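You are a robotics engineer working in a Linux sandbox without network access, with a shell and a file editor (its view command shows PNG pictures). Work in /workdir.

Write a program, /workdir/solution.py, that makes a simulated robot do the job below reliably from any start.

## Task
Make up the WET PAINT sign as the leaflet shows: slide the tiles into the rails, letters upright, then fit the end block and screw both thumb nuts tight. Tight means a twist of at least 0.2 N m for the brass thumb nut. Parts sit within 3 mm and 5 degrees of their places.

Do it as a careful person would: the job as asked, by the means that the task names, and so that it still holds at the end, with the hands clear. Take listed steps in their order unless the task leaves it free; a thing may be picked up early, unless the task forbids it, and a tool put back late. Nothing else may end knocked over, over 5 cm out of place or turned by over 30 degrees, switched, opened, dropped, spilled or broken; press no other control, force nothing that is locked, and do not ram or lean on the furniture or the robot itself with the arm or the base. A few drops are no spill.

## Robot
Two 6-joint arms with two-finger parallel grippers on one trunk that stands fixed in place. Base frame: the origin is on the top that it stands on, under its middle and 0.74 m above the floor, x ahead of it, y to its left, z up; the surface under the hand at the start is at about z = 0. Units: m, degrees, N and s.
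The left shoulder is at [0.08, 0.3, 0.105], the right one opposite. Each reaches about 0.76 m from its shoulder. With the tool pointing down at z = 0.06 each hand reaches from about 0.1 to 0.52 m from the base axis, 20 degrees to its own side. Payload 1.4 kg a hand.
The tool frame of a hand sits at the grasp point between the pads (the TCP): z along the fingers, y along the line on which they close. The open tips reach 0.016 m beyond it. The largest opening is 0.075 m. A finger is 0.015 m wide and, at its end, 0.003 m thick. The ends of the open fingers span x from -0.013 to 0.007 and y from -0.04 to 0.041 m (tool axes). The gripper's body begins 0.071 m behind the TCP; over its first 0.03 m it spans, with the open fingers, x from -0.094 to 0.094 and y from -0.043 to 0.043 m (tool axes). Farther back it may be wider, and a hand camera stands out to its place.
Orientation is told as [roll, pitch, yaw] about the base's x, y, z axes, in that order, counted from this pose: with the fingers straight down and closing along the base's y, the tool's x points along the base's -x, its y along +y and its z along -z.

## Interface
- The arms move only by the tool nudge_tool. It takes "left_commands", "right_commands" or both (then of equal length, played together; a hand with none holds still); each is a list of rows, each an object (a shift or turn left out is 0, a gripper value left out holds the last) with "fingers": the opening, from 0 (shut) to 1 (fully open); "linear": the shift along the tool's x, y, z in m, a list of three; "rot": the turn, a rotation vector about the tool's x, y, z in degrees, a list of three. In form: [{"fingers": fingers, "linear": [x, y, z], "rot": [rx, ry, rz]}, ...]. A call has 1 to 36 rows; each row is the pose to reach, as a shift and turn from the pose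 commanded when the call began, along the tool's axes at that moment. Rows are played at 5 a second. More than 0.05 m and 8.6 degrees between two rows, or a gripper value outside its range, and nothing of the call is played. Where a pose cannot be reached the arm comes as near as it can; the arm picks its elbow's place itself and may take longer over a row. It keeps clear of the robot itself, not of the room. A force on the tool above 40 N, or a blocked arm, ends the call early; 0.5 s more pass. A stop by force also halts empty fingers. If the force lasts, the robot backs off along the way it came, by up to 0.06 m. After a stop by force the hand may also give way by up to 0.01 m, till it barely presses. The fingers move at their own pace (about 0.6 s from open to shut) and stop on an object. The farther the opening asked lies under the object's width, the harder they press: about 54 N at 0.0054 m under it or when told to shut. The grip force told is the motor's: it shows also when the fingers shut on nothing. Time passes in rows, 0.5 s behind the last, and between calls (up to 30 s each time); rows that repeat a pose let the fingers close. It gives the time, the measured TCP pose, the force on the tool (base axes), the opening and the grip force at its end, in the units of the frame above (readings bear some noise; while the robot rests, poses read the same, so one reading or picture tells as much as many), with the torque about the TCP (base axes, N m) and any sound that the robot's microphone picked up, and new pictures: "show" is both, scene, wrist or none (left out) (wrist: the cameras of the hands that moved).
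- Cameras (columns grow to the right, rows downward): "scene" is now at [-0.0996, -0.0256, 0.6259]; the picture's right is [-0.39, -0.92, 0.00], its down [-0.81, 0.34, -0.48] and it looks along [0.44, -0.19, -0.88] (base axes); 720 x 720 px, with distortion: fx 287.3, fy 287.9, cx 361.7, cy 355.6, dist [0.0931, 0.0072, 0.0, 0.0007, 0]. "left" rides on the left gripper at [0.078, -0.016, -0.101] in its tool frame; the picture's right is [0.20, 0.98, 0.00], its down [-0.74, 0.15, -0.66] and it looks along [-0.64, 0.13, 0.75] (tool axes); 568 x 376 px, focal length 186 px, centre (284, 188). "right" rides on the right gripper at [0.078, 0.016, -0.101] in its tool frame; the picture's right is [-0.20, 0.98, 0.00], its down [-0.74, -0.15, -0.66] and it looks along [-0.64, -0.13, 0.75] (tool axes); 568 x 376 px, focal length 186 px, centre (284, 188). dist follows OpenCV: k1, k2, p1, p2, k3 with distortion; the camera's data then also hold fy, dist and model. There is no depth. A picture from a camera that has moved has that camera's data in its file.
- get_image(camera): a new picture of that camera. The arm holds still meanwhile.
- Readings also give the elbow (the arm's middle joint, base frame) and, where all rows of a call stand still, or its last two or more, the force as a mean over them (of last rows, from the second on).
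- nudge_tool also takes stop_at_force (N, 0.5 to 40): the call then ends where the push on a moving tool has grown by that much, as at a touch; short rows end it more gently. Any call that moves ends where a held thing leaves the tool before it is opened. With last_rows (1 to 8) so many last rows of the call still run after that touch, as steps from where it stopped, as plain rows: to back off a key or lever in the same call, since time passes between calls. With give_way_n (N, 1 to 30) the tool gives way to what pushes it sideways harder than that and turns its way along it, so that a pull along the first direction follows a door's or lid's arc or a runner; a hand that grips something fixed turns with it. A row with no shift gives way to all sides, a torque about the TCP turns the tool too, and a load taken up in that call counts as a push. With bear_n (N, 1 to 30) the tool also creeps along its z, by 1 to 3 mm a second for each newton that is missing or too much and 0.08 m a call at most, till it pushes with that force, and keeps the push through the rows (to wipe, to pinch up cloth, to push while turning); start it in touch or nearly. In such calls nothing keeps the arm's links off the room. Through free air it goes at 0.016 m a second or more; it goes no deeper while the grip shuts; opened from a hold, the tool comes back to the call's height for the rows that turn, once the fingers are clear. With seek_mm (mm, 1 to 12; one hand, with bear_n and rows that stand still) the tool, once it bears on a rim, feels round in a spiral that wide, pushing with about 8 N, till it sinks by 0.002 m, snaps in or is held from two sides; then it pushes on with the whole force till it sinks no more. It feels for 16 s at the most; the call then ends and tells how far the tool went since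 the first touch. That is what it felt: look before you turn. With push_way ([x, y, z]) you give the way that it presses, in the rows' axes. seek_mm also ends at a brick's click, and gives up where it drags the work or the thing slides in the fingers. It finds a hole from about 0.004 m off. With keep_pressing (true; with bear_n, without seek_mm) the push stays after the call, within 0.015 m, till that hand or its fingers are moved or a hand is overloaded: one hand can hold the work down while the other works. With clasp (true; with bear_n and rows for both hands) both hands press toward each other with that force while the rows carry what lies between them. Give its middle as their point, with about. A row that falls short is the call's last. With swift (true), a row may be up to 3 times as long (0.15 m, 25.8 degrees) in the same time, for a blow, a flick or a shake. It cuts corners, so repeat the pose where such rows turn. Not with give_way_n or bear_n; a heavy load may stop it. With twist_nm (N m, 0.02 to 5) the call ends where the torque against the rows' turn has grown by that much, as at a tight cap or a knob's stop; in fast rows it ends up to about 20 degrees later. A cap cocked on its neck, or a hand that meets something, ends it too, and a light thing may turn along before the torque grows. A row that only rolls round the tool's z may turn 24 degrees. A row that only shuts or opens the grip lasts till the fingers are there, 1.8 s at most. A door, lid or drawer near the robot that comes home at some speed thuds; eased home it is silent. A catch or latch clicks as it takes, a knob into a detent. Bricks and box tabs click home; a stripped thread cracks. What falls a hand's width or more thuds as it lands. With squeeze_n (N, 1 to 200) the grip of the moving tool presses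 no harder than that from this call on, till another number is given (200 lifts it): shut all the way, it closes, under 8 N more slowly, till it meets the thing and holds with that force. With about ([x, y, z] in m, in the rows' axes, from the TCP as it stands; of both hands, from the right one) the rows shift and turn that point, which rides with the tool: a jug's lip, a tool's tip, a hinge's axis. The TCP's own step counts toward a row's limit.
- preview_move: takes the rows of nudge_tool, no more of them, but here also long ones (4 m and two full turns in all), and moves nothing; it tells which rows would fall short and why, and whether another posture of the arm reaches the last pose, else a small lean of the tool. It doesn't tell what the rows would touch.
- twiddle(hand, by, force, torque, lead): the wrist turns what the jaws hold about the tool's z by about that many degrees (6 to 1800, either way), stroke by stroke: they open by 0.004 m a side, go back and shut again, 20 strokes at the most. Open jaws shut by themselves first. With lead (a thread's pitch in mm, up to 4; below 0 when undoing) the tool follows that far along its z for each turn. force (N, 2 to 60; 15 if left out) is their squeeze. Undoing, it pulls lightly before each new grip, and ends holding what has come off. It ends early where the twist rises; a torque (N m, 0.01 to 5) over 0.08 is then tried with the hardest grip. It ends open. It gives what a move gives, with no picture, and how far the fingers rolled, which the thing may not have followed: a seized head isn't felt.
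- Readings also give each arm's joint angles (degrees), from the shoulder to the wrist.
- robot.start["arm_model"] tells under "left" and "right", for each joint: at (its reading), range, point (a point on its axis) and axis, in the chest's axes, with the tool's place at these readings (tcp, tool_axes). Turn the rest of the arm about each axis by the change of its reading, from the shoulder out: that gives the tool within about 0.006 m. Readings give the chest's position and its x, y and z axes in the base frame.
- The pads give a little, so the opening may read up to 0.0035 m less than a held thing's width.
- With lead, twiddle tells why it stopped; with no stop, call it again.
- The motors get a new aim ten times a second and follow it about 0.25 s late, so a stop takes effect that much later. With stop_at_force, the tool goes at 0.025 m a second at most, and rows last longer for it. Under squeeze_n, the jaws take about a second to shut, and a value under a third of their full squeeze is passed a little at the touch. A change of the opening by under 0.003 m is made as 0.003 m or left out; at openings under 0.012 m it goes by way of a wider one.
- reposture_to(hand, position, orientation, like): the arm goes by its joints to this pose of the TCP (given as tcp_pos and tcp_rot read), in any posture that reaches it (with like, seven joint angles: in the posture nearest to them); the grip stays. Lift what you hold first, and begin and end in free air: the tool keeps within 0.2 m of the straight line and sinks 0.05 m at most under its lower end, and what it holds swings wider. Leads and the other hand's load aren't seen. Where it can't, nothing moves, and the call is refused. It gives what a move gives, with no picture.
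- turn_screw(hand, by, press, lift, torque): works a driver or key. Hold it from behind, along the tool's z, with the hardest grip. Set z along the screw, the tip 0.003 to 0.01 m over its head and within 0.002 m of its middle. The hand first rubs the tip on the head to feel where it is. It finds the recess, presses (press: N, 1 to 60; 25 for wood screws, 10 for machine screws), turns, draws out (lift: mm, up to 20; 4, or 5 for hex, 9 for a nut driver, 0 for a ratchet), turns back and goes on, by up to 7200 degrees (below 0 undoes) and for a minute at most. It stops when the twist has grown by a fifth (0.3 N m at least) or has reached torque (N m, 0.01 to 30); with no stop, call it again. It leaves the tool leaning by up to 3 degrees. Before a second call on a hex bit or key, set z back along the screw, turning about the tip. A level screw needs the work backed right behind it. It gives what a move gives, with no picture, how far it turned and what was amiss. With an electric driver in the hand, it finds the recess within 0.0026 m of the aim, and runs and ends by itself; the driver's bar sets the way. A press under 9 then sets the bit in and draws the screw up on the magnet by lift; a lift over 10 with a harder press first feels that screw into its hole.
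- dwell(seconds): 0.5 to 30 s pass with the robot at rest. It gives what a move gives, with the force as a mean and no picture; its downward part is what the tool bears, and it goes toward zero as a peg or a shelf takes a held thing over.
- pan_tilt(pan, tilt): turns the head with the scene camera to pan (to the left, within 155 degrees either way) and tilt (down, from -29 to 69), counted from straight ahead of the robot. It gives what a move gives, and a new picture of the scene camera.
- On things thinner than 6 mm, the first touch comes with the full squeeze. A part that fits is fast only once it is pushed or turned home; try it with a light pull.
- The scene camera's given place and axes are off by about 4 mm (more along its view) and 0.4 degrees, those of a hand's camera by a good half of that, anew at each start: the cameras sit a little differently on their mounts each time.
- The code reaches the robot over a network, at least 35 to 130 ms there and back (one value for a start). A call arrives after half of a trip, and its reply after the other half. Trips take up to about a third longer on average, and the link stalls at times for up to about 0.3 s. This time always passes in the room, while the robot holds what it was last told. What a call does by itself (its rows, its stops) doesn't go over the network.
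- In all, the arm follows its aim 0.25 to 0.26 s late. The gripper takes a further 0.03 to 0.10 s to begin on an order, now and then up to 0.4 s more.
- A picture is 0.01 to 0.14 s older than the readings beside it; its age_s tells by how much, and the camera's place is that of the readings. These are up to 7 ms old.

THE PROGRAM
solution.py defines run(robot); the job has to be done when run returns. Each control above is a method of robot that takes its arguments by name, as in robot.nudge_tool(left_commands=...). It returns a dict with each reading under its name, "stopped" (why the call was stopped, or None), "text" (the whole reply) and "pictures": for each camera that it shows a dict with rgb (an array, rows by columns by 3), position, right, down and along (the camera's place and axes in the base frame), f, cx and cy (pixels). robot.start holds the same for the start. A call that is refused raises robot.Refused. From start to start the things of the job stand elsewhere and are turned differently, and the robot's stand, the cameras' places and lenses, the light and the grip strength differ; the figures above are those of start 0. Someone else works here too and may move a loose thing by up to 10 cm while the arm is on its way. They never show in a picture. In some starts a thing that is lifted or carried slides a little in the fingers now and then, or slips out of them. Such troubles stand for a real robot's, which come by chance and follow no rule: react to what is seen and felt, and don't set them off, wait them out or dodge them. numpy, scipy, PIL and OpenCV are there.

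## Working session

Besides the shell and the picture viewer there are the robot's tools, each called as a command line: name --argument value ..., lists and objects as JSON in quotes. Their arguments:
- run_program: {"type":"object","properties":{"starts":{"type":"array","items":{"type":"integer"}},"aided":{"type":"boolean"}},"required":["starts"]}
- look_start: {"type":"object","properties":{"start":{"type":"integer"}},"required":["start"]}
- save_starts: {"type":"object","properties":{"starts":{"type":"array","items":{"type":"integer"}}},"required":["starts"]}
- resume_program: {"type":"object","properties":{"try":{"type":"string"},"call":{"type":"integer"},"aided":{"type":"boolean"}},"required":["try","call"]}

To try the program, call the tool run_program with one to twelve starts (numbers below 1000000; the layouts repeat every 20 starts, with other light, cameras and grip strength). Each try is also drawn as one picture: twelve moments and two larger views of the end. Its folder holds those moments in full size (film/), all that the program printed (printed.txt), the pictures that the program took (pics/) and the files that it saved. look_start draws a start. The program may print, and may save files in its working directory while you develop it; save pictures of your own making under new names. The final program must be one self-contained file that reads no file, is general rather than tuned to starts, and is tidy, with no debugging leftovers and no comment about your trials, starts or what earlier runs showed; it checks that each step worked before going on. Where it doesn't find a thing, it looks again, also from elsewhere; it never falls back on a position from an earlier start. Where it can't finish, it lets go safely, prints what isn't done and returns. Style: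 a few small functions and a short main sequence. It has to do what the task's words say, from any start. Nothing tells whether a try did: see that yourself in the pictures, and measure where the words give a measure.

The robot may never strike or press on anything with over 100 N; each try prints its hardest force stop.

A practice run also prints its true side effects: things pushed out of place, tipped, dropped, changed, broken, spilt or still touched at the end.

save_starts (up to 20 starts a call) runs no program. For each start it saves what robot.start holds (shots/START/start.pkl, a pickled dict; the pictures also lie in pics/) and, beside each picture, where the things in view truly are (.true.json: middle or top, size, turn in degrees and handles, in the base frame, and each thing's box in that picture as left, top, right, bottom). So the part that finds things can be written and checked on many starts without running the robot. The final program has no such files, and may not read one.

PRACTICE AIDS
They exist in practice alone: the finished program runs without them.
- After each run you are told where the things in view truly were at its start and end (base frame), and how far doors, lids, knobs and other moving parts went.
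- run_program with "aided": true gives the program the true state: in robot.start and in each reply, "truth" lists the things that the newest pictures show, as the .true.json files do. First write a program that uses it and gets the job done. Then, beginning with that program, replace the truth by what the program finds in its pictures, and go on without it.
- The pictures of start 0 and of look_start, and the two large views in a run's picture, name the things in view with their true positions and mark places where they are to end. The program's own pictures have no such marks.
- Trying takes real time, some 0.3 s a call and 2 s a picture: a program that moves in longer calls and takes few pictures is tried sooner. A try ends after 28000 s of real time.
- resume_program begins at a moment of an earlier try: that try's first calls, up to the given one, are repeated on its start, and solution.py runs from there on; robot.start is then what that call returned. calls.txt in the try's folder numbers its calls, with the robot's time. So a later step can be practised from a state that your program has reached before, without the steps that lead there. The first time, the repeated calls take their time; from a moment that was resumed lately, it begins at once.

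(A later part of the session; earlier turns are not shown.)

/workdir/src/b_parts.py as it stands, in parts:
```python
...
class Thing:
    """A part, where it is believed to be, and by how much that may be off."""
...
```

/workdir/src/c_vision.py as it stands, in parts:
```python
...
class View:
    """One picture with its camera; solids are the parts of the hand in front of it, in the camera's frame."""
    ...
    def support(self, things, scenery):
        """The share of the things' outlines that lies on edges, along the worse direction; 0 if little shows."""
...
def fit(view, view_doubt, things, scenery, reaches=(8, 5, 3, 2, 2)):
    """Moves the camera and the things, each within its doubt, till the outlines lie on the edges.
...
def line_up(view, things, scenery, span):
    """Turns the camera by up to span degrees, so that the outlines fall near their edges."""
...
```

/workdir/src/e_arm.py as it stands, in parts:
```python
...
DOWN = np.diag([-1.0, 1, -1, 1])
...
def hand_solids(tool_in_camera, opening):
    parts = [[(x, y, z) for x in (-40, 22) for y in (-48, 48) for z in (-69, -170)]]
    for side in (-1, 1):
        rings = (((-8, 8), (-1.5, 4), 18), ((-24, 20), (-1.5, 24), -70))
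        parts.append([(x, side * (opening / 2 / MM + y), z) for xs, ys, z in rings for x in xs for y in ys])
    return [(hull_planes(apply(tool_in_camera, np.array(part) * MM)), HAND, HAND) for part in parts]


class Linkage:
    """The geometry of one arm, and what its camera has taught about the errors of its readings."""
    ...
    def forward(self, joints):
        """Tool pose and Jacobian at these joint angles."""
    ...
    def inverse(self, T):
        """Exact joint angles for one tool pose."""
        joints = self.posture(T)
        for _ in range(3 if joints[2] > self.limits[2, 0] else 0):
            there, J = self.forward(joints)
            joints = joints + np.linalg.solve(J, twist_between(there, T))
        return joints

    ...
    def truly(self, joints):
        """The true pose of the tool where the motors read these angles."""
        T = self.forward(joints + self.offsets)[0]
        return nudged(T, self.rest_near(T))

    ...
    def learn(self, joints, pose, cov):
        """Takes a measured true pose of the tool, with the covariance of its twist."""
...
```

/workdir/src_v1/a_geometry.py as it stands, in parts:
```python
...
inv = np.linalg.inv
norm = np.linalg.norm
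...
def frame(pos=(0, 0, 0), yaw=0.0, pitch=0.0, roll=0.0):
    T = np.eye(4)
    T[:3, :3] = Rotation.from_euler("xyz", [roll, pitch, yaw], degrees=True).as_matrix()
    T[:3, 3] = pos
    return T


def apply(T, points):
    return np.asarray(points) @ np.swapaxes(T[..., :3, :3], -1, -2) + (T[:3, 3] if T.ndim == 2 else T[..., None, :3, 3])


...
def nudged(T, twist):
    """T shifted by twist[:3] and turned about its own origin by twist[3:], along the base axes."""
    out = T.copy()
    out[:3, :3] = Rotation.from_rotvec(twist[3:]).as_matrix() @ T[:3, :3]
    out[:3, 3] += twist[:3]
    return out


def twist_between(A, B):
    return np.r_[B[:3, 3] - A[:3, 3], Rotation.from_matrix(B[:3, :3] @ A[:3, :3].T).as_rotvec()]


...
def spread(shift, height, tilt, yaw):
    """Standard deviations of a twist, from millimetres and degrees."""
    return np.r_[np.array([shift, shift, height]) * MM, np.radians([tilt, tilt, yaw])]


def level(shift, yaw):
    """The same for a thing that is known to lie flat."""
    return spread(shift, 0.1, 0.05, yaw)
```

run_program --starts '[42,43,49]' --aided true

```text
start 42: the program ran to its end; ended at 371 s after 261 calls; force stops 0; side effects: none; picture: runs/017_start42/film.png
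truly, at the start (base frame, m): railed sign board middle [0.362, -0.144, 0.019], turned -104.0 degrees; diamond tile middle [0.45, 0.154, 0.011], turned -95.0 degrees; letter w tile middle [0.396, -0.449, 0.011], turned -76.0 degrees; letter e tile middle [0.371, 0.251, 0.011], turned -95.0 degrees; letter t tile middle [0.278, 0.169, 0.011], turned -95.0 degrees; diamond tile middle [0.331, -0.543, 0.011], turned -76.0 degrees; letter p tile middle [0.286, 0.258, 0.011], turned -95.0 degrees; letter a tile middle [0.414, -0.521, 0.011], turned -76.0 degrees; letter i tile middle [0.457, 0.244, 0.011], turned -95.0 degrees; letter n tile middle [0.364, 0.162, 0.011], turned -95.0 degrees; letter t tile middle [0.312, -0.47, 0.011], turned -76.0 degrees; end block middle [0.379, -0.61, 0.01], turned -76.0 degrees; brass thumb nut middle [0.27, -0.362, 0.007], turned -42.0 degrees; brass thumb nut middle [0.144, -0.313, 0.007], turned -163.0 degrees; tile tray middle [0.368, 0.206, 0.007], turned -95.0 degrees; end block tray middle [0.332, -0.546, 0.007], turned -76.0 degrees
truly, at the end (base frame, m): railed sign board middle [0.362, -0.144, 0.019], turned -104.0 degrees; diamond tile middle [0.45, 0.154, 0.011], turned -95.0 degrees; letter w tile middle [0.396, -0.449, 0.011], turned -76.0 degrees; letter e tile middle [0.371, 0.251, 0.011], turned -95.0 degrees; letter t tile middle [0.278, 0.169, 0.011], turned -95.0 degrees; diamond tile middle [0.331, -0.543, 0.011], turned -76.0 degrees; letter p tile middle [0.286, 0.258, 0.011], turned -95.0 degrees; letter a tile middle [0.414, -0.521, 0.011], turned -76.0 degrees; letter i tile middle [0.457, 0.244, 0.011], turned -95.0 degrees; letter n tile middle [0.383, 0.185, 0.011], turned -95.0 degrees; letter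 t tile middle [0.312, -0.47, 0.011], turned -76.0 degrees; end block middle [0.379, -0.61, 0.01], turned -76.0 degrees; brass thumb nut middle [0.27, -0.362, 0.007], turned -42.0 degrees; brass thumb nut middle [0.144, -0.313, 0.007], turned -163.0 degrees; end block tray middle [0.332, -0.546, 0.007], turned -76.0 degrees; orange t-shirt middle [0.297, -0.79, 0.035], its own corners (two of the hem, then the upper outer ends) [[0.216, -0.785, 0.002], [0.292, -0.767, 0.001], [0.313, -0.888, 0.001], [0.236, -0.717, 0.003]], the middle of its top edge [0.389, -0.843, 0.002], 17% lying open

start 43: the program ran to its end; ended at 443 s after 269 calls; force stops 0; side effects: none; picture: runs/017_start43/film.png
truly, at the start (base frame, m): railed sign board middle [0.3, 0.074, 0.019], turned -148.0 degrees; diamond tile middle [0.424, 0.416, 0.011], turned -88.0 degrees; letter w tile middle [0.46, -0.195, 0.011], turned -81.0 degrees; letter e tile middle [0.335, 0.503, 0.011], turned -88.0 degrees; letter t tile middle [0.252, 0.411, 0.011], turned -88.0 degrees; diamond tile middle [0.387, -0.282, 0.011], turned -81.0 degrees; letter p tile middle [0.249, 0.501, 0.011], turned -88.0 degrees; letter a tile middle [0.472, -0.269, 0.011], turned -81.0 degrees; letter i tile middle [0.421, 0.506, 0.011], turned -88.0 degrees; letter n tile middle [0.338, 0.413, 0.011], turned -88.0 degrees; letter t tile middle [0.375, -0.208, 0.011], turned -81.0 degrees; end block middle [0.428, -0.354, 0.01], turned -81.0 degrees; brass thumb nut middle [0.253, -0.116, 0.007], turned 81.0 degrees; brass thumb nut middle [0.069, -0.171, 0.007], turned -136.0 degrees; end block tray middle [0.387, -0.285, 0.007], turned -81.0 degrees; tile tray middle [0.336, 0.458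, 0.007], turned -88.0 degrees
truly, at the end (base frame, m): railed sign board middle [0.3, 0.074, 0.019], turned -148.0 degrees; diamond tile middle [0.424, 0.416, 0.011], turned -88.0 degrees; letter w tile middle [0.46, -0.195, 0.011], turned -81.0 degrees; letter e tile middle [0.335, 0.503, 0.011], turned -88.0 degrees; letter t tile middle [0.252, 0.411, 0.011], turned -88.0 degrees; diamond tile middle [0.387, -0.282, 0.011], turned -81.0 degrees; letter p tile middle [0.249, 0.501, 0.011], turned -88.0 degrees; letter a tile middle [0.472, -0.269, 0.011], turned -81.0 degrees; letter i tile middle [0.421, 0.506, 0.011], turned -88.0 degrees; letter n tile middle [0.338, 0.413, 0.011], turned -88.0 degrees; letter t tile middle [0.375, -0.208, 0.011], turned -81.0 degrees; end block middle [0.428, -0.354, 0.01], turned -81.0 degrees; brass thumb nut middle [0.253, -0.116, 0.007], turned 81.0 degrees; brass thumb nut middle [0.069, -0.171, 0.007], turned -136.0 degrees; orange t-shirt middle [0.297, -0.54, 0.035], its own corners (two of the hem, then the upper outer ends) [[0.216, -0.535, 0.002], [0.292, -0.517, 0.001], [0.313, -0.638, 0.001], [0.236, -0.467, 0.003]], the middle of its top edge [0.389, -0.593, 0.002], 17% lying open; tile tray middle [0.336, 0.458, 0.007], turned -88.0 degrees

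start 49: the program ran to its end; ended at 430 s after 263 calls; force stops 0; side effects: none; picture: runs/017_start49/film.png
truly, at the start (base frame, m): railed sign board middle [0.279, 0.121, 0.019], turned -5.0 degrees; diamond tile middle [0.437, 0.405, 0.011], turned -81.0 degrees; letter w tile middle [0.465, -0.187, 0.011], turned -85.0 degrees; letter e tile middle [0.338, 0.481, 0.011], turned -81.0 degrees; letter t tile middle [0.267, 0.379, 0.011], turned -81.0 degrees; diamond tile middle [0.386, -0.269, 0.011], turned -85.0 degrees; letter p tile middle [0.253, 0.467, 0.011], turned -81.0 degrees; letter a tile middle [0.471, -0.262, 0.011], turned -85.0 degrees; letter i tile middle [0.423, 0.494, 0.011], turned -81.0 degrees; letter n tile middle [0.352, 0.392, 0.011], turned -81.0 degrees; letter t tile middle [0.38, -0.194, 0.011], turned -85.0 degrees; end block middle [0.421, -0.343, 0.01], turned -85.0 degrees; brass thumb nut middle [0.267, -0.191, 0.011], turned -125.0 degrees; brass thumb nut middle [0.12, -0.132, 0.007], turned -35.0 degrees; end block tray middle [0.386, -0.272, 0.007], turned -85.0 degrees; tile tray middle [0.345, 0.436, 0.007], turned -81.0 degrees
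truly, at the end (base frame, m): railed sign board middle [0.279, 0.121, 0.019], turned -5.0 degrees; diamond tile middle [0.437, 0.405, 0.011], turned -81.0 degrees; letter w tile middle [0.465, -0.187, 0.011], turned -85.0 degrees; letter e tile middle [0.338, 0.481, 0.011], turned -81.0 degrees; letter t tile middle [0.267, 0.379, 0.011], turned -81.0 degrees; diamond tile middle [0.386, -0.269, 0.011], turned -85.0 degrees; letter p tile middle [0.253, 0.467, 0.011], turned -81.0 degrees; letter a tile middle [0.471, -0.262, 0.011], turned -85.0 degrees; letter i tile middle [0.423, 0.494, 0.011], turned -81.0 degrees; letter n tile middle [0.352, 0.392, 0.011], turned -81.0 degrees; letter t tile middle [0.38, -0.194, 0.011], turned -85.0 degrees; end block middle [0.421, -0.343, 0.01], turned -85.0 degrees; brass thumb nut middle [0.267, -0.191, 0.011], turned -125.0 degrees; brass thumb nut middle [0.12, -0.132, 0.007], turned -35.0 degrees; orange t-shirt middle [0.297, -0.54, 0.035], its own corners (two of the hem, then the upper outer ends) [[0.216, -0.535, 0.002], [0.292, -0.517, 0.001], [0.313, -0.638, 0.001], [0.236, -0.467, 0.003]], the middle of its top edge [0.389, -0.593, 0.002], 17% lying open; tile tray middle [0.345, 0.436, 0.007], turned -81.0 degrees
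```

```bash
cd /workdir; cat > dev/lib.py <<'E'
import sys,pickle,glob,time,json
exec(''.join(open('/workdir/src/'+f).read() for f in ('a_geometry.py','b_parts.py','c_vision.py','d_find.py','e_arm.py')))
np.set_printoptions(precision=1,suppress=True,linewidth=200)
def fmt(t): return np.r_[t[:3]*1000,np.degrees(t[3:])]
def kind(n): return 'board' if 'board' in n else 'tray' if 'tray' in n else 'block' if n=='end block' else 'nut' if 'nut' in n else ('*' if 'diamond' in n else n.split()[1].upper()) if 'tile' in n else None
def true_things(truth):
    out={}
    for x in truth:
        k=kind(x['name'])
        if k: t=Thing(k,frame((*x['centre'][:2],x['foot_top_z'][0]),x['yaw'])); t.doubt=level(.4,.3); out[k,tuple(x['centre'])]=t
    return list(out.values())
E
cat > dev/t_cam.py <<'E'
exec(open('/workdir/dev/lib.py').read())
for d in sorted(glob.glob('/workdir/runs/017*')):
    E=pickle.load(open(d+'/exp.pkl','rb'))
    truth=E['start']['truth']+E['scene']['truth']+[x for e in E['log'] for x in e['pic'].get('truth',[])]
    n=int(d[-2:])%20
    for f in glob.glob(f'/workdir/shots/{n}/pics/*.true.json'): truth+=json.load(open(f))['things']
    things=true_things(truth); P0={t:t.pose for t in things}; print(d,len(things)); out=[]
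    L={h:Linkage(E['start'],h) for h in('left','right')}
    for e in E['log']:
        a=L[e['hand']]; p=dict(e['pic']); p['rgb']=cv2.imdecode(p['rgb'],1); v=View(p); mount=inv(e['read'])@v.pose
        v.solids=hand_solids(inv(mount),e['opening']); best=None
        near=[t for t in things if norm(t.pose[:2,3]-v.pose[:2,3])<.25+t.shape.size.max()/2]
        for eff in range(3):
            for t in things: t.pose=P0[t]
            v.pose=(a.truly(e['joints']) if eff<2 else e['read'])@mount
            if eff: line_up(v,near,near,10)
            cov=fit(v,spread(15,15,4,4),near,near,(12,8,5,3,2,2)); s=v.support(near,near)
            if best is None or s>best[0]: best=(s,v.pose,cov[:6,:6])
            if s>.75: break
        s,pose,cov=best; T=pose@inv(mount)
        if s>.6: 
            a.learn(e['joints'],T,cov); out.append(dict(e,pic=None,true=T,cov=cov,mount=mount,cam=pose,sup=s))
        print(e['hand'][0],'%.2f'%s,end=' ')
    print(); pickle.dump((E['start'],out),open(d+'/cams.pkl','wb'))
E
time python3 dev/t_cam.py
```

```text
/workdir/runs/017_start42 16
l 0.79 l 0.89 l 0.83 l 0.72 l 0.70 l 0.82 l 0.92 l 0.80 l 0.81 l 0.69 l 0.49 l 0.77 l 0.92 l 0.80 l 0.79 l 0.68 l 0.91 l 0.75 l 0.81 l 0.65 l 0.94 l 0.80 l 0.85 l 0.83 l 0.91 l 0.85 r 0.51 r 0.88 r 0.73 r 0.53 r 0.84 r 0.95 r 0.91 r 0.81 r 0.84 r 0.94 r 0.87 r 0.72 r 0.85 r 0.88 r 0.95 r 0.93 r 0.83 r 0.92 r 0.91 r 0.91 r 0.85 r 0.86 r 0.88 r 0.92 r 0.91 r 0.65 
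/workdir/runs/017_start43 16
l 0.80 l 0.94 l 0.80 l 0.89 l 0.76 l 0.88 l 0.97 l 0.93 l 0.95 l 0.89 l 0.87 l 0.79 l 0.98 l 0.91 l 0.82 l 0.86 l 0.73 l 0.86 l 0.89 l 0.84 l 0.93 l 0.88 l 0.93 l 0.92 l 0.82 l 0.94 r 0.89 r 0.86 r 0.92 r 0.86 r 0.93 r 0.92 r 0.87 r 0.80 r 0.90 r 0.93 r 0.91 r 0.89 r 0.94 r 0.92 r 0.92 r 0.88 r 0.96 r 0.96 r 0.76 r 0.87 r 0.88 r 0.78 r 0.91 r 0.93 r 0.89 r 0.87 
/workdir/runs/017_start49 16
l 0.75 l 0.97 l 0.96 l 0.95 l 0.79 l 0.90 l 0.76 l 0.82 l 0.93 l 0.95 l 0.98 l 0.94 l 0.64 l 0.98 l 0.98 l 0.62 l 0.93 l 0.95 l 0.83 l 0.91 l 0.76 l 0.94 l 0.87 l 0.86 l 0.84 l 0.82 r 0.69 r 0.85 r 0.90 r 0.88 r 0.81 r 0.83 r 0.83 r 0.88 r 0.68 r 0.89 r 0.97 r 0.84 r 0.84 r 0.85 r 0.89 r 0.89 r 0.94 r 0.88 r 0.92 r 0.84 r 0.73 r 0.78 r 0.86 r 0.74 r 0.92 r 0.86 
real	1m49.953s
user	2m21.689s
sys	0m1.026s
```

```bash
cd /workdir; cat > dev/t_model.py <<'E'
exec(open('/workdir/dev/lib.py').read())
from scipy.optimize import least_squares
np.set_printoptions(precision=2)
def chain(a,q):
    T=np.eye(4); P=np.zeros((6,3)); A=np.zeros((6,3))
    for k,R in enumerate(Rotation.from_rotvec(a.axes*(q-a.zero)[:,None]).as_matrix()):
        P[k],A[k]=apply(T,a.points[k]),T[:3,:3]@a.axes[k]; T[:3,3],T[:3,:3]=P[k]-T[:3,:3]@R@a.points[k],T[:3,:3]@R
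    return P,A,T@a.tool
def torque(a,q):
    P,A,T=chain(a,q); com=[(P[1]+P[2])/2,(P[2]+P[3])/2,P[4],apply(T,[0.01,0,-.11])]; m=[1.0,.8,.4,.9]; first=[1,2,4,5]
    return np.array([sum(mm*9.81*np.cross(c-P[j],[0,0,-1])@A[j] for c,mm,f in zip(com,m,first) if j<=f) for j in range(6)])
groups={'off':6,'mount':6,'flex':6,'gain':6,'back':6,'base':6,'sin':12}
def model(a,e,p):
    q=e['joints']; dq=p['off']+p['flex']*e['tau']+p['gain']*(q-e['q0'])+p['back']*e['dir']+p['sin'][:6]*np.sin(q)+p['sin'][6:]*np.cos(q)
    T=a.forward(q+dq)[0]; B=nudged(frame((*a.base,0)),p['base'])@inv(frame((*a.base,0)))
    return B@T@e['mount']@nudged(np.eye(4),p['mount'])
if __name__=='__main__':
  for d in sorted(glob.glob('/workdir/runs/017*')):
    start,out=pickle.load(open(d+'/cams.pkl','rb'))
    for h in('left','right'):
        a=Linkage(start,h); es=[e for e in out if e['hand']==h and e['sup']>.7]; q0=np.mean([e['joints'] for e in es],0)
        for e in es:
            e['tau']=torque(a,e['joints']); e['q0']=q0; e['lag']=a.inverse(e['steps'][-1][0])-e['joints']; e['dir']=np.tanh(e['lag']/.002)
            e['W']=np.linalg.cholesky(inv(e['cov']+np.diag(spread(.7,.7,.15,.15)**2))).T
        print(d[-7:],h,len(es),'lag rms',np.degrees(np.std([e['lag'] for e in es],0)),'mean',np.degrees(np.mean([e['lag'] for e in es],0)))
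        for use in(['off'],['off','mount'],['off','mount','flex'],['off','mount','gain'],['off','mount','flex','back'],['off','mount','flex','gain'],['off','mount','flex','base'],['off','mount','flex','sin']):
            def unp(x):
                p={k:np.zeros(n) for k,n in groups.items()}; i=0
                for k in use: p[k]=x[i:i+groups[k]]; i+=groups[k]
                return p
            def res(x): p=unp(x); return np.concatenate([e['W']@twist_between(model(a,e,p),e['cam']) for e in es]+[x/.05])
            r=least_squares(res,np.zeros(sum(groups[k] for k in use)),loss='soft_l1',max_nfev=8); p=unp(r.x)
            err=np.array([fmt(twist_between(model(a,e,p)@inv(e['mount']),e['true'])) for e in es])
            print('  %-22s chi %.2f'%('+'.join(use),np.sqrt((r.fun**2).mean())),np.sqrt((err**2).mean(0)),use[-1],np.degrees(p[use[-1]]) if use[-1] not in('mount','base') else fmt(p[use[-1]]))
E
time python3 dev/t_model.py
```

```text
start42 left 21 lag rms [0.19 0.31 0.31 0.28 0.2  0.24] mean [-0.05 -0.14  0.07  0.05 -0.05 -0.06]
  off                    chi 2.41 [1.76 3.48 1.84 0.56 0.24 0.25] off [-1.02  1.55 -0.54  1.62 -0.36  0.03]
  off+mount              chi 2.37 [3.13 2.28 1.61 0.53 0.44 0.24] mount [-3.34  3.54 -1.42  0.18 -0.06  0.03]
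  off+mount+flex         chi 2.84 [4.55 2.46 2.14 0.47 0.22 0.43] flex [-0.    0.11  0.31  0.09  0.01 -0.05]
  off+mount+gain         chi 2.01 [2.47 1.69 2.   0.48 0.31 0.28] gain [-0.54  0.07 -0.42  0.12  0.04 -0.  ]
  off+mount+flex+back    chi 2.67 [4.33 2.34 2.11 0.46 0.21 0.44] back [-0.16 -0.1  -0.05 -0.05  0.1   0.01]
  off+mount+flex+gain    chi 2.59 [4.   2.11 2.16 0.49 0.21 0.51] gain [-0.39 -0.24  0.05  0.03  0.03  0.14]
  off+mount+flex+base    chi 2.26 [2.74 2.87 1.77 0.35 0.39 0.3 ] base [11.65 -1.45  5.24 -0.02 -0.2   0.28]
  off+mount+flex+sin     chi 2.74 [4.41 2.61 2.09 0.48 0.27 0.41] sin [-0.69 -0.17 -0.04  0.26 -0.11  0.04 -0.27  0.26 -0.05  0.1  -0.04 -0.13]
start42 right 23 lag rms [0.16 0.31 0.36 0.37 0.26 0.27] mean [-0.03 -0.03 -0.05  0.17 -0.06  0.01]
  off                    chi 2.67 [2.69 3.71 2.19 0.48 0.4  0.16] off [ 0.81 -1.73  0.95  0.61  1.01 -2.65]
  off+mount              chi 4.26 [1.32 1.57 3.3  0.55 0.41 1.66] mount [-5.04  0.7  -9.7  -0.16  0.12 -0.68]
  off+mount+flex         chi 5.98 [2.76 2.42 1.64 0.77 0.71 2.58] flex [-0.   -0.06  0.1   0.01  0.    0.01]
  off+mount+gain         chi 4.17 [1.23 1.58 3.28 0.55 0.4  1.66] gain [ 0.04  0.03 -0.09  0.01 -0.02 -0.03]
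  off+mount+flex+back    chi 5.84 [2.66 2.4  1.62 0.72 0.67 2.59] back [-0.02  0.11 -0.05  0.01 -0.09 -0.  ]
  off+mount+flex+gain    chi 5.87 [2.73 2.4  1.55 0.77 0.7  2.58] gain [ 0.01  0.05 -0.07 -0.   -0.01 -0.  ]
  off+mount+flex+base    chi 5.42 [1.28 2.18 0.96 0.7  0.59 2.44] base [-2.25  1.2   2.06 -0.11 -0.08  0.19]
  off+mount+flex+sin     chi 5.28 [2.55 2.23 1.56 0.68 0.67 2.37] sin [-0.02  0.03  0.02  0.05  0.16 -0.05  0.17 -0.07  0.06  0.03  0.02 -0.19]
start43 left 26 lag rms [0.18 0.35 0.33 0.27 0.21 0.28] mean [ 0.02 -0.05 -0.01  0.16 -0.01  0.03]
  off                    chi 6.21 [7.88 8.95 3.79 0.61 0.29 0.14] off [-0.83  3.07 -2.51  3.18 -0.1   1.52]
  off+mount              chi 6.69 [12.79  4.57  3.03  0.48  0.63  0.2 ] mount [-5.01  8.39 -1.76  0.15  0.83 -0.75]
  off+mount+flex         chi 7.27 [14.07  3.91  2.8   0.64  0.36  0.75] flex [-0.    0.16  0.51 -0.01  0.04 -0.03]
  off+mount+gain         chi 5.15 [8.66 2.23 2.18 0.66 0.43 1.22] gain [-1.47 -0.04  0.11 -0.05 -0.01  0.04]
  off+mount+flex+back    chi 6.81 [13.11  3.85  3.37  0.61  0.39  0.78] back [-0.28 -0.21 -0.01  0.09 -0.11  0.07]
  off+mount+flex+gain    chi 7.08 [11.73  4.05  4.15  0.94  0.34  1.4 ] gain [-0.32 -0.07  0.07 -0.01  0.   -0.02]
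  off+mount+flex+base    chi 3.88 [1.7  3.43 2.91 0.8  0.34 1.31] base [13.49 -2.09  5.98  0.04  0.05  0.24]
  off+mount+flex+sin     chi 6.28 [12.3   3.61  2.97  0.64  0.35  0.68] sin [-0.48 -0.06  0.06  0.25 -0.06  0.05 -0.14  0.15 -0.12  0.11 -0.    0.26]
start43 right 26 lag rms [0.18 0.31 0.31 0.27 0.19 0.16] mean [ 0.05  0.   -0.08  0.12 -0.08  0.04]
  off                    chi 8.66 [13.21  8.8   6.46  0.79  0.54  0.59] off [ 3.31 -2.66  1.7  -5.67  2.23  0.85]
  off+mount              chi 9.64 [17.3   7.52  5.52  1.13  0.93  0.86] mount [ -9.8  -13.89   6.24  -1.26  -0.18  -0.27]
  off+mount+flex         chi 10.85 [20.31  8.34  3.76  0.88  1.41  0.25] flex [-0.   -0.01 -1.01  0.13  0.28  0.03]
  off+mount+gain         chi 6.78 [8.84 9.57 4.48 0.75 0.64 0.98] gain [ 1.55  1.9  -0.07 -0.66 -0.02 -0.66]
  off+mount+flex+back    chi 9.93 [14.72 10.02  6.75  0.77  2.12  0.41] back [ 0.15  0.77  0.2  -0.5  -0.13 -0.04]
  off+mount+flex+gain    chi 9.99 [18.98  7.06  3.76  0.96  1.3   0.55] gain [ 0.63  0.52 -0.35 -0.08 -0.05 -0.34]
  off+mount+flex+base    chi 3.31 [4.08 3.3  1.64 0.55 1.01 0.27] base [-24.52  -2.25 -12.59  -0.38  -0.68   0.6 ]
  off+mount+flex+sin     chi 8.89 [16.68  7.78  4.88  0.64  1.07  0.68] sin [ 1.17  0.31 -0.08 -0.58  0.61 -0.33  0.5  -0.53  0.31 -0.19  0.05 -0.24]
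start49 left 24 lag rms [0.16 0.25 0.2  0.2  0.24 0.29] mean [-0.05 -0.07  0.    0.02 -0.09 -0.11]
  off                    chi 5.64 [7.9  8.33 3.07 0.62 0.33 0.23] off [-0.88  2.29 -1.8   2.93 -1.08 -0.97]
  off+mount              chi 6.16 [9.21 9.14 2.87 0.67 0.27 0.22] mount [ 7.18  5.61 -2.55 -0.21 -0.03  0.1 ]
  off+mount+flex         chi 6.28 [9.77 7.61 3.88 1.03 0.69 0.24] flex [ 0.    0.2   0.38 -0.08  0.05 -0.  ]
  off+mount+gain         chi 4.94 [7.47 6.64 2.14 0.68 0.38 0.82] gain [-0.93 -0.33  0.3   0.09  0.11 -0.17]
  off+mount+flex+back    chi 6.03 [9.93 7.2  3.2  1.01 0.67 0.24] back [-0.12 -0.13  0.1  -0.04  0.17  0.02]
  off+mount+flex+gain    chi 5.95 [9.34 7.14 3.94 1.03 0.69 0.34] gain [-0.21 -0.1   0.09  0.01  0.01 -0.03]
  off+mount+flex+base    chi 2.85 [1.32 0.84 4.27 0.82 0.59 0.23] base [17.79 -0.83  3.4  -0.11  0.17 -0.  ]
  off+mount+flex+sin     chi 5.67 [9.69 7.06 2.94 0.95 0.53 0.33] sin [-0.19 -0.06  0.08  0.23 -0.29 -0.01  0.01  0.16 -0.1   0.06 -0.02 -0.01]
start49 right 24 lag rms [0.12 0.32 0.16 0.21 0.25 0.19] mean [-0.03 -0.03  0.03  0.01 -0.04 -0.01]
  off                    chi 2.91 [3.2  2.44 2.94 0.64 0.52 0.31] off [ 0.3   0.38  0.45 -0.61  0.12 -0.64]
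  off+mount              chi 2.17 [1.   1.06 2.91 0.56 0.41 0.31] mount [ 0.84  1.71  3.21 -0.04  0.66 -0.05]
  off+mount+flex         chi 1.99 [1.03 0.93 2.7  0.53 0.4  0.3 ] flex [ 0.    0.06  0.13 -0.04  0.19  0.  ]
  off+mount+gain         chi 2.03 [1.35 1.21 2.68 0.54 0.38 0.28] gain [-0.16  0.31 -0.2  -0.12 -0.11  0.06]
  off+mount+flex+back    chi 1.93 [1.21 0.91 2.64 0.56 0.36 0.29] back [-0.06  0.31 -0.11 -0.05 -0.05 -0.04]
  off+mount+flex+gain    chi 1.82 [1.16 0.72 2.58 0.55 0.26 0.29] gain [-0.08  0.45 -0.11 -0.34 -0.25  0.07]
  off+mount+flex+base    chi 2.11 [1.2  2.37 2.06 0.52 0.37 0.38] base [ 1.07 -3.67 -1.65 -0.15 -0.26  0.11]
  off+mount+flex+sin     chi 1.93 [1.12 1.05 2.63 0.55 0.4  0.3 ] sin [-0.02  0.1   0.   -0.11  0.11  0.07  0.07 -0.2   0.1   0.    0.05 -0.09]
real	0m25.150s
user	0m25.132s
sys	0m0.088s
```

```bash
cd /workdir; cat > dev/t_model2.py <<'E'
exec(open('/workdir/dev/t_model.py').read().split("groups=")[0])
groups={'off':6,'mount':6,'flex':6,'gain':6,'back':6,'base':6,'shift':3,'sin':12,'poff':6,'tool':3}
def model(a,e,p):
    q=e['joints']; dq=p['off']+p['flex']*e['tau']+p['gain']*(q-e['q0'])+p['back']*e['dir']+p['sin'][:6]*np.sin(q)+p['sin'][6:]*np.cos(q)
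    T=a.forward(q+dq)[0]; T[:3,3]+=p['shift']+e['J'][:3]@p['poff']+T[:3,:3]@p['tool']
    if p['base'].any(): T=nudged(frame((*a.base,0)),p['base'])@inv(frame((*a.base,0)))@T
    return T@e['mount']@nudged(np.eye(4),p['mount'])
def solve(a,es,use):
    def unp(x):
        p={k:np.zeros(n) for k,n in groups.items()}; i=0
        for k in use: p[k]=x[i:i+groups[k]]; i+=groups[k]
        return p
    def res(x): p=unp(x); return np.concatenate([e['W']@twist_between(model(a,e,p),e['cam']) for e in es])
    x=np.zeros(sum(groups[k] for k in use)); w=1
    for it in range(4):
        r=res(x)
        if it<2: J=np.array([(res(x+1e-5*d)-r)/1e-5 for d in np.eye(len(x))]).T
        w=np.ones(len(r)) if it<1 else 1/(1+(r/3)**2)
        x=x-np.linalg.solve(J.T@(J*w[:,None])+np.eye(len(x))/.05**2,J.T@(w*r)+x/.05**2)
    p=unp(x); err=np.array([fmt(twist_between(model(a,e,p)@inv(e['mount']),e['true'])) for e in es])
    return p,np.sqrt((res(x)**2).mean()),err
def load():
  for d in sorted(glob.glob('/workdir/runs/017*')):
    start,out=pickle.load(open(d+'/cams.pkl','rb'))
    for h in('left','right'):
        a=Linkage(start,h); es=[e for e in out if e['hand']==h and e['sup']>.7]; q0=np.mean([e['joints'] for e in es],0)
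        for e in es:
            e['tau']=torque(a,e['joints']); e['q0']=q0; e['lag']=a.inverse(e['steps'][-1][0])-e['joints']; e['dir']=np.tanh(e['lag']/.002); e['J']=a.forward(e['joints'])[1]
            e['W']=np.linalg.cholesky(inv(e['cov']+np.diag(spread(.7,.7,.15,.15)**2))).T
        yield d[-2:]+h[0],a,es
if __name__=='__main__':
  for n,a,es in load():
        print(n,len(es))
        for use in [u.split('+') for u in sys.argv[1:]]:
            p,chi,err=solve(a,es,use); k=use[-1]
            print('  %-22s chi %.2f'%('+'.join(use),chi),np.sqrt((err**2).mean(0)),'off',np.degrees(p['off']).round(1),k,fmt(p[k]) if k in('mount','base') else p[k]*1000 if k in('shift','tool') else np.degrees(p[k]))
E
time python3 dev/t_model2.py off+shift off+poff off+shift+flex off+shift+flex+mount off+shift+flex+mount+back off+shift+flex+mount+gain
```

```text
42l 21
  off+shift              chi 2.06 [1.58 2.37 1.83 0.5  0.3  0.24] off [-0.5  0.7  0.6  1.5 -0.3  0.5] shift [ 6.22 -0.48 -0.01]
  off+poff               chi 1.92 [1.34 2.29 1.59 0.53 0.25 0.22] off [-0.7  3.2 -1.3  0.9 -0.2  0.3] poff [-1.02 -1.35  0.39  1.03 -1.39  2.13]
  off+shift+flex         chi 1.50 [1.43 1.35 1.27 0.37 0.33 0.2 ] off [-0.1 -1.5  1.   2.1 -0.3  0.9] flex [ 0.    0.18  0.01  0.36  0.56 -0.91]
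  off+shift+flex+mount   chi 1.19 [0.7  0.74 1.21 0.34 0.28 0.17] off [-0.2 -1.6 -0.1  2.8 -0.2  0.1] mount [-3.01 -0.26  0.52  0.3   0.3  -0.57]
  off+shift+flex+mount+back chi 1.15 [0.67 0.66 1.21 0.34 0.26 0.17] off [-0.2 -1.4 -0.3  2.8 -0.2 -0.1] back [-0.1  -0.06 -0.08 -0.1   0.02 -0.03]
  off+shift+flex+mount+gain chi 1.16 [0.74 0.65 1.22 0.34 0.25 0.16] off [-0.2 -0.2 -0.9  2.9 -0.2 -0. ] gain [-0.11  1.09 -0.13 -0.51  0.28 -0.04]
42r 23
  off+shift              chi 2.59 [2.54 3.96 1.33 0.47 0.38 0.15] off [ 0.4 -0.9  4.4 -3.7  1.  -3.1] shift [-0.76  3.86 19.82]
  off+poff               chi 2.46 [2.77 3.61 0.94 0.46 0.37 0.15] off [-0.3 -0.5 -1.1  1.4  0.9 -3.7] poff [ 1.1   0.29  0.17  1.04 -0.77 -2.46]
  off+shift+flex         chi 2.16 [2.02 2.94 0.96 0.37 0.42 0.15] off [ 0.3 -2.3  2.3 -1.8  1.  -3.1] flex [ 0.    0.16  0.2  -0.07 -1.5   0.52]
  off+shift+flex+mount   chi 1.02 [0.59 0.68 0.75 0.32 0.3  0.15] off [ 0.2 -1.3  0.2  0.2  0.7 -1.5] mount [-5.   -0.03 -8.59  0.29  0.87 -1.53]
  off+shift+flex+mount+back chi 1.00 [0.63 0.59 0.71 0.3  0.29 0.14] off [ 0.2 -1.3 -0.  -0.   0.7 -1.5] back [-0.06 -0.03 -0.04  0.05 -0.08 -0.01]
  off+shift+flex+mount+gain chi 0.97 [0.52 0.65 0.75 0.29 0.28 0.14] off [ 0.2 -0.7  0.1 -0.1  0.7 -1.5] gain [ 0.12  0.4  -0.24 -0.36 -1.47 -0.01]
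43l 26
  off+shift              chi 2.03 [1.61 1.87 1.86 0.49 0.43 0.13] off [-0.2  0.6  1.3  2.1 -0.1  2.2] shift [17.24 -1.43  2.72]
  off+poff               chi 6.17 [ 5.45 10.53  2.87  0.5   0.41  0.13] off [-0.2  0.2 -0.2  3.9 -0.1  2.1] poff [-1.27  1.03 -0.07 -3.74 -0.99  2.48]
  off+shift+flex         chi 1.73 [0.93 0.91 1.77 0.55 0.4  0.13] off [-0.2 -0.4  0.5  3.2 -0.2  2.2] flex [ 0.    0.09 -0.04  0.59  1.35  0.66]
  off+shift+flex+mount   chi 1.60 [0.54 0.64 1.74 0.51 0.39 0.13] off [-0.2 -0.7  0.4  3.7 -0.2  1.7] mount [-1.77  1.18 -0.08  0.11  0.19 -0.36]
  off+shift+flex+mount+back chi 1.52 [0.51 0.73 1.59 0.5  0.34 0.12] off [-0.2 -0.7 -0.5  4.2 -0.1  1.6] back [-0.05 -0.12 -0.23 -0.11 -0.11  0.01]
  off+shift+flex+mount+gain chi 1.59 [0.55 0.63 1.74 0.51 0.37 0.12] off [-0.2 -0.5 -0.2  4.2 -0.1  1.8] gain [-0.01  0.25 -0.06 -0.65 -0.17  0.03]
43r 26
  off+shift              chi 2.23 [1.02 0.94 3.58 0.58 0.26 0.29] off [ 0.7 -0.6  1.4 -7.5  2.1 -2.3] shift [-26.55   3.53   7.45]
  off+poff               chi 7.02 [ 6.24 12.15  4.57  0.59  0.22  0.29] off [ 0.7 -2.7 -2.1 -1.8  2.1 -2.4] poff [ 1.71  2.78  1.74 -0.13 -4.91 -6.21]
  off+shift+flex         chi 1.92 [1.08 0.85 2.83 0.46 0.33 0.29] off [ 0.7 -1.8  1.3 -6.3  2.1 -2.3] flex [ 0.    0.18 -0.21  0.51  0.05  0.21]
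  off+shift+flex+mount   chi 1.87 [0.93 0.69 2.86 0.45 0.31 0.28] off [ 0.6 -1.5  1.7 -6.3  2.1 -1.7] mount [-0.74  1.65 -2.92  0.07  0.56 -0.43]
  off+shift+flex+mount+back chi 1.78 [0.9  0.76 2.66 0.41 0.34 0.24] off [ 0.6 -1.4  0.7 -6.4  2.1 -1.7] back [-0.14  0.15 -0.07  0.05 -0.1   0.03]
  off+shift+flex+mount+gain chi 1.82 [0.97 0.75 2.85 0.48 0.25 0.2 ] off [ 0.6  0.9 -1.1 -5.7  2.2 -1.7] gain [-0.29  2.12 -0.21 -1.33 -1.11 -0.08]
49l 24
  off+shift              chi 1.82 [1.35 1.74 0.97 0.53 0.38 0.23] off [-0.3 -0.3  1.   2.8 -1.3 -0.4] shift [16.81  0.16 -2.37]
  off+poff               chi 5.73 [ 4.55 10.68  2.37  0.57  0.34  0.22] off [ 0.1  0.8 -0.2  2.8 -1.3  0. ] poff [ 0.    0.41 -0.32 -2.15  1.93 -3.62]
  off+shift+flex         chi 1.81 [1.28 1.55 1.01 0.58 0.37 0.24] off [-0.3 -0.6  0.   3.2 -1.3 -0.3] flex [ 0.    0.03  0.16 -0.39 -0.22 -0.56]
  off+shift+flex+mount   chi 1.40 [0.65 0.68 0.93 0.55 0.25 0.21] off [-0.2 -0.2  0.5  3.2 -1.3 -0. ] mount [-0.49 -1.93 -2.43  0.07  0.07  0.42]
  off+shift+flex+mount+back chi 1.31 [0.78 0.84 0.9  0.49 0.24 0.21] off [-0.2 -0.2  0.6  3.2 -1.2 -0. ] back [-0.01 -0.    0.07  0.03  0.24 -0.03]
  off+shift+flex+mount+gain chi 1.34 [0.64 0.67 0.9  0.53 0.26 0.15] off [-0.2 -1.1  1.8  3.  -1.3 -0.1] gain [ 0.2  -0.66 -0.01  0.13  1.14  0.05]
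49r 24
  off+shift              chi 2.96 [3.17 2.35 2.95 0.65 0.51 0.31] off [ 0.4  0.6  0.6 -1.   0.1 -0.5] shift [-0.11 -1.59  1.67]
  off+poff               chi 2.82 [2.42 2.84 2.97 0.65 0.39 0.31] off [-1.2  0.1 -0.   0.   0.1 -2.1] poff [ 1.24  0.81 -0.16 -0.08 -0.32  3.39]
  off+shift+flex         chi 2.66 [2.53 1.51 2.65 0.74 0.4  0.31] off [ 0.3 -0.4 -1.2 -0.5  0.2 -0.6] flex [ 0.    0.08  0.39 -0.09  1.08  0.46]
  off+shift+flex+mount   chi 1.88 [0.93 0.83 2.51 0.5  0.32 0.31] off [ 0.1 -1.  -1.7 -0.8  0.2 -0.6] mount [ 0.99  0.93  2.52  1.04  0.39 -0.24]
  off+shift+flex+mount+back chi 1.84 [1.04 0.74 2.51 0.48 0.31 0.27] off [ 0.  -0.3 -2.1 -1.   0.2 -0.5] back [-0.13  0.22 -0.12 -0.    0.01 -0.11]
  off+shift+flex+mount+gain chi 1.86 [0.9  0.87 2.48 0.5  0.3  0.27] off [ 0.   1.2 -2.7 -1.4  0.3 -0.6] gain [-0.22  1.79  0.05  0.49  0.37  0.07]
real	0m6.682s
user	0m6.763s
sys	0m0.080s
```

```bash
cd /workdir; python3 dev/t_model2.py off+flex+mount+base off+mount+base | cut -c1-170; python3 - <<'E'
exec(open('/workdir/dev/t_model2.py').read().split("if __name__")[0])
np.set_printoptions(precision=1)
for n,a,es in load():
    p,chi,err=solve(a,es,'off+shift+flex+mount'.split('+'))
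    print(n,'flex',np.degrees(p['flex']).round(2),'shift',p['shift']*1000)
    for r,sw in((.32,0),(.4,0)):
        T=frame((*a.base,.1),a.inward*sw)@frame((r,0,0))@DOWN; q=a.inverse(T); e=dict(es[0],joints=q,tau=torque(a,q),J=a.forward(q)[1])
        print('    ',r,fmt(twist_between(T,model(a,e,dict(p,mount=np.zeros(6)))@inv(e['mount']))),end='')
    print()
    if n in('43r','49r'):
        for e,r in sorted(zip(es,err),key=lambda x:x[0]['joints'][0]): print('      ',np.degrees(e['joints']).round(),r,'%.2f'%e['sup'])
E
```

```text
42l 21
  off+flex+mount+base    chi 0.66 [0.56 0.62 0.31 0.17 0.14 0.14] off [-0.2  0.4  0.6  2.4 -1.1  0.3] base [11.84  0.68 -4.79  0.05 -1.37  0.21]
  off+mount+base         chi 0.82 [0.56 0.75 0.42 0.21 0.21 0.15] off [-0.3  1.2  0.3  2.3 -1.3  0.4] base [11.18  1.26 -5.22  0.17 -1.47  0.27]
42r 23
  off+flex+mount+base    chi 0.69 [0.58 0.69 0.49 0.14 0.17 0.15] off [ 0.1 -0.5  0.1  0.1  0.7 -1.6] base [ 1.43  2.93 -2.3   0.05 -0.73  0.12]
  off+mount+base         chi 0.80 [0.62 0.77 0.61 0.16 0.2  0.15] off [ 0.1  0.3  0.5 -0.4  0.8 -1.5] base [ 1.11  3.17 -1.3   0.1  -0.78  0.14]
43l 26
  off+flex+mount+base    chi 0.63 [0.55 0.57 0.36 0.13 0.16 0.13] off [-0.1  0.3  0.5  3.7 -0.4  1.1] base [18.88 -1.08 -5.67  0.21 -0.86  0.14]
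  off+mount+base         chi 0.75 [0.6  0.71 0.45 0.17 0.17 0.15] off [-0.1  0.9  0.7  3.  -0.4  1. ] base [18.63 -0.92 -2.98  0.25 -0.86  0.14]
43r 26
  off+flex+mount+base    chi 0.76 [0.8  0.48 0.69 0.23 0.12 0.22] off [ 0.2 -0.3  0.9 -7.   1.3 -1.4] base [-24.41   2.37   2.19  -0.25  -1.16   0.17]
  off+mount+base         chi 0.92 [0.78 0.59 0.77 0.29 0.14 0.25] off [ 0.1  0.5  1.3 -7.7  1.3 -1.4] base [-24.94   2.25   4.67  -0.29  -1.18   0.14]
49l 24
  off+flex+mount+base    chi 0.64 [0.63 0.62 0.38 0.15 0.08 0.23] off [-0.2  0.3  0.7  3.1 -1.6 -0.1] base [20.18  0.18 -3.18  0.03 -0.99  0.19]
  off+mount+base         chi 0.78 [0.66 0.62 0.52 0.2  0.16 0.22] off [-0.2  0.5  0.8  3.  -1.5  0. ] base [19.88  0.11 -4.77 -0.02 -0.93  0.17]
49r 24
  off+flex+mount+base    chi 0.82 [0.62 0.55 0.81 0.12 0.16 0.31] off [-0.1  0.2  0.9 -0.7 -0.7 -0.6] base [ 2.74 -1.44 -0.53 -0.19 -1.31 -0.08]
  off+mount+base         chi 1.01 [0.57 0.63 0.98 0.17 0.27 0.31] off [-0.1  0.8  1.  -1.  -0.8 -0.5] base [ 2.49 -1.66 -0.59 -0.24 -1.38 -0.1 ]
42l flex [ 0.   0.2  0.1  0.4  0.9 -1.2] shift [ 9.6 -0.6 -6.3]
     0.32 [-2.4 -0.1 -2.4 -0.2  2.5  0.3]     0.4 [-2.3  0.2 -4.4 -0.2  2.9  0.3]
42r flex [ 0.   0.1 -0.   0.6  0.2 -0.1] shift [ 0.3  2.8 -2.9]
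     0.32 [ 0.1  0.9  0.  -0.7 -0.5  1.7]     0.4 [ 0.1  1.2 -0.7 -0.7 -0.3  1.7]
43l flex [ 0.   0.1 -0.1  0.5  1.2  0.4] shift [17.5 -1.6 -5.9]
     0.32 [ 2.3 -2.3 -2.9 -0.1  3.6  1.9]     0.4 [ 2.4 -2.  -4.3 -0.1  3.9  1.9]
43r flex [ 0.   0.2 -0.3  0.8  0.2 -0.3] shift [-26.2   3.4  -0.8]
     0.32 [-0.2 -0.4 -3.  -2.2 -6.6  2.2]     0.4 [ 0.   0.5 -4.7 -2.2 -6.2  2.2]
       [-18.  26.  81.  73.  96.  42.] [ 0.1 -0.9  3.2  1.  -0.6  0.4] 0.88
       [-7. 18. 95. 52. 98. 19.] [ 0.4 -0.2  3.5  0.3 -0.4  0.4] 0.87
       [ -4.  -7. 118.  71.  99.  56.] [0.6 0.5 1.9 0.7 0.  0.2] 0.96
       [  0.   7. 111.  55.  81.  79.] [ 0.3 -0.2  3.5  0.5 -0.3  0.4] 0.86
       [  2.  19.  91.  67.  78. -14.] [ 0.2  0.   3.   0.1 -0.6  0.1] 0.87
       [  3.   9. 103.  68.  88.  73.] [ 0.1  0.2  3.5  0.5 -0.2  0.4] 0.93
       [ 5. 29. 81. 68. 81. 53.] [ 0.1 -1.1  4.4  0.2 -0.3  0. ] 0.93
       [ 9. 24. 84. 62. 86. 37.] [-0.1 -0.2  4.2  0.1 -0.3  0.4] 0.92
       [ 14. -25. 132.  65.  94. -96.] [ 1.3  0.8  0.2  0.3 -0.1  0.1] 0.92
       [14. 16. 92. 66. 85. 23.] [ 0.4  0.1  2.4 -0.  -0.3  0. ] 0.89
       [ 30.  -5. 117.  69. 101.  35.] [-0.1  0.2  0.  -0.1  0.1 -0.3] 0.78
       [ 31.   3. 115.  58.  85.  58.] [ 0.3 -0.1  0.7  0.   0.1  0.1] 0.80
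       [ 40.  -3. 118.  60.  80.  83.] [ 1.1 -0.  -0.9 -0.   0.  -0.2] 0.92
       [ 43.   0. 120.  51.  82.  52.] [-0.8 -0.2 -0.8 -0.3 -0.1 -0.1] 0.86
       [51. 39. 66. 70. 98. -8.] [ 2.3 -1.3  0.1 -0.3 -0.3  0.1] 0.76
       [ 52.  11. 103.  65.  87.   9.] [-0.8  0.  -0.7 -0.5 -0.2  0.1] 0.89
       [ 56. -24. 143.  34. 106. 112.] [ 0.1 -0.4 -2.6 -0.3 -0.1  0.3] 0.89
       [61. 24. 85. 77. 85. 35.] [ 0.  -1.6 -1.5 -0.2 -0.4  0.1] 0.90
       [ 62.  36.  66.  70.  93. 109.] [ 1.8  1.4 -2.2 -0.3 -0.4 -0.5] 0.94
       [ 62.  15.  97.  79.  88. -69.] [-0.4  0.6 -1.8 -0.2 -0.4 -0.5] 0.92
       [71. 20. 93. 67. 94.  0.] [-0.4 -1.2 -2.9 -0.9 -0.3 -0.1] 0.91
       [73. 30. 78. 77. 93. 75.] [-2.6 -0.4 -0.9  0.2 -0.1  0.1] 0.91
       [ 73.  24.  86.  81.  86. -67.] [-0.2  0.5 -3.3 -0.2 -0.2 -0.4] 0.88
       [ 76.  27.  87.  79.  92. -60.] [-0.4  0.1 -3.7 -0.2 -0.2 -0.4] 0.87
       [ 77.  38.  66.  81.  83. -13.] [ 0.2 -0.7 -3.5 -0.8 -0.5 -0.2] 0.96
       [ 86.  24.  81.  76.  91. -80.] [-1.1  0.1 -6.6 -0.9 -0.3 -0.2] 0.93
49l flex [ 0.  -0.   0.   0.6  0.8 -0.2] shift [18.2  0.2 -4.1]
     0.32 [ 3.  -2.3 -2.2 -1.3  3.4  0.2]     0.4 [ 3.5 -2.  -1.7 -1.3  3.4  0.2]
49r flex [ 0.   0.1  0.6  0.7  2.2 -1.1] shift [-0.  -0.4  1.5]
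     0.32 [ 1.8 -1.1  0.1 -0.3 -0.8  0.6]     0.4 [ 2.4 -1.  -1.  -0.3 -0.5  0.6]
       [-6. 17. 97. 51. 99. 20.] [ 1.3  0.3  3.7  0.8 -0.9  0.7] 0.84
       [  6.  23.  87.  78.  92. -21.] [ 0.5  0.6  1.7  0.7 -0.4  0. ] 0.84
       [  13.   15.   98.   59.   89. -114.] [ 1.1  1.   5.2  0.2 -0.4  0.3] 0.78
       [16. 18. 91. 65. 85. 25.] [ 1.   1.1  2.3  0.6 -0.1  0. ] 0.89
       [ 18.  14. 101.  71.  80. -93.] [ 0.4  0.5  2.3  0.5 -0.   0.3] 0.85
       [ 21.  33.  71.  77.  97. -54.] [ 0.2  0.6  2.2  0.6 -0.5  0.1] 0.88
       [ 22.  28.  81.  75. 100.   9.] [ 0.8 -0.1  1.4  0.4  0.1 -0.3] 0.89
       [ 35. -14. 128.  62.  84. -95.] [-0.3  1.1  0.4 -0.  -0.2 -0.1] 0.88
       [ 38.   4. 115.  62. 101. -25.] [-1.  -0.1 -0.3  0.  -0.   0.1] 0.88
       [ 40. -29. 137.  70.  81.  95.] [-1.2  0.9 -2.4 -0.3 -0.1  0.7] 0.86
       [ 44.  -3. 120.  64.  96. -69.] [-1.1  0.4 -0.2 -0.2  0.1  0.1] 0.83
       [46. 28. 82. 70. 78. 87.] [ 0.2 -0.6  1.3  0.1 -0.2 -0.2] 0.81
       [ 51.  39.  65.  75.  71. 111.] [ 1.  -0.6  2.1 -0.1  0.1 -0.4] 0.97
       [52. 21. 92. 62. 92. 99.] [ 0.7 -0.5  0.7 -0.2 -0.1 -0.1] 0.86
       [53. 22. 90. 59. 94. 80.] [-0.2 -0.6  0.4 -0.3 -0.5 -0.3] 0.83
       [ 56. -29. 132.  75.  90.  95.] [-1.9  1.3  0.7 -0.7  0.2 -0.4] 0.74
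       [ 57.  36.  70.  74.  80. -46.] [-0.3 -0.9 -1.5  0.  -0.3 -0.2] 0.92
       [ 64.  36.  64.  83.  92. -66.] [ 0.8 -0.8 -2.3 -0.2 -0.2 -0.3] 0.89
       [ 65.  33.  69.  77.  95. -56.] [ 0.2 -1.1 -1.8 -0.2 -0.2 -0.4] 0.94
       [ 73.  55.  44.  81. 108. -62.] [ 0.3 -0.8 -2.9 -0.6 -0.3 -0.1] 0.92
       [79. 19. 89. 62. 90. -4.] [-1.3 -0.6 -3.8 -0.6 -0.3 -0.1] 0.84
       [ 81.  19.  93.  59. 102.  27.] [-1.6 -1.5 -3.3 -0.8 -0.3 -0.2] 0.85
       [ 84.  17.  92.  66.  86. -68.] [-0.8  0.3 -3.9 -0.8 -0.3 -0.4] 0.73
       [  87.   22.   87.   61.   93. -113.] [-0.7  1.4 -4.3 -0.8 -0.5 -0.3] 0.90
```

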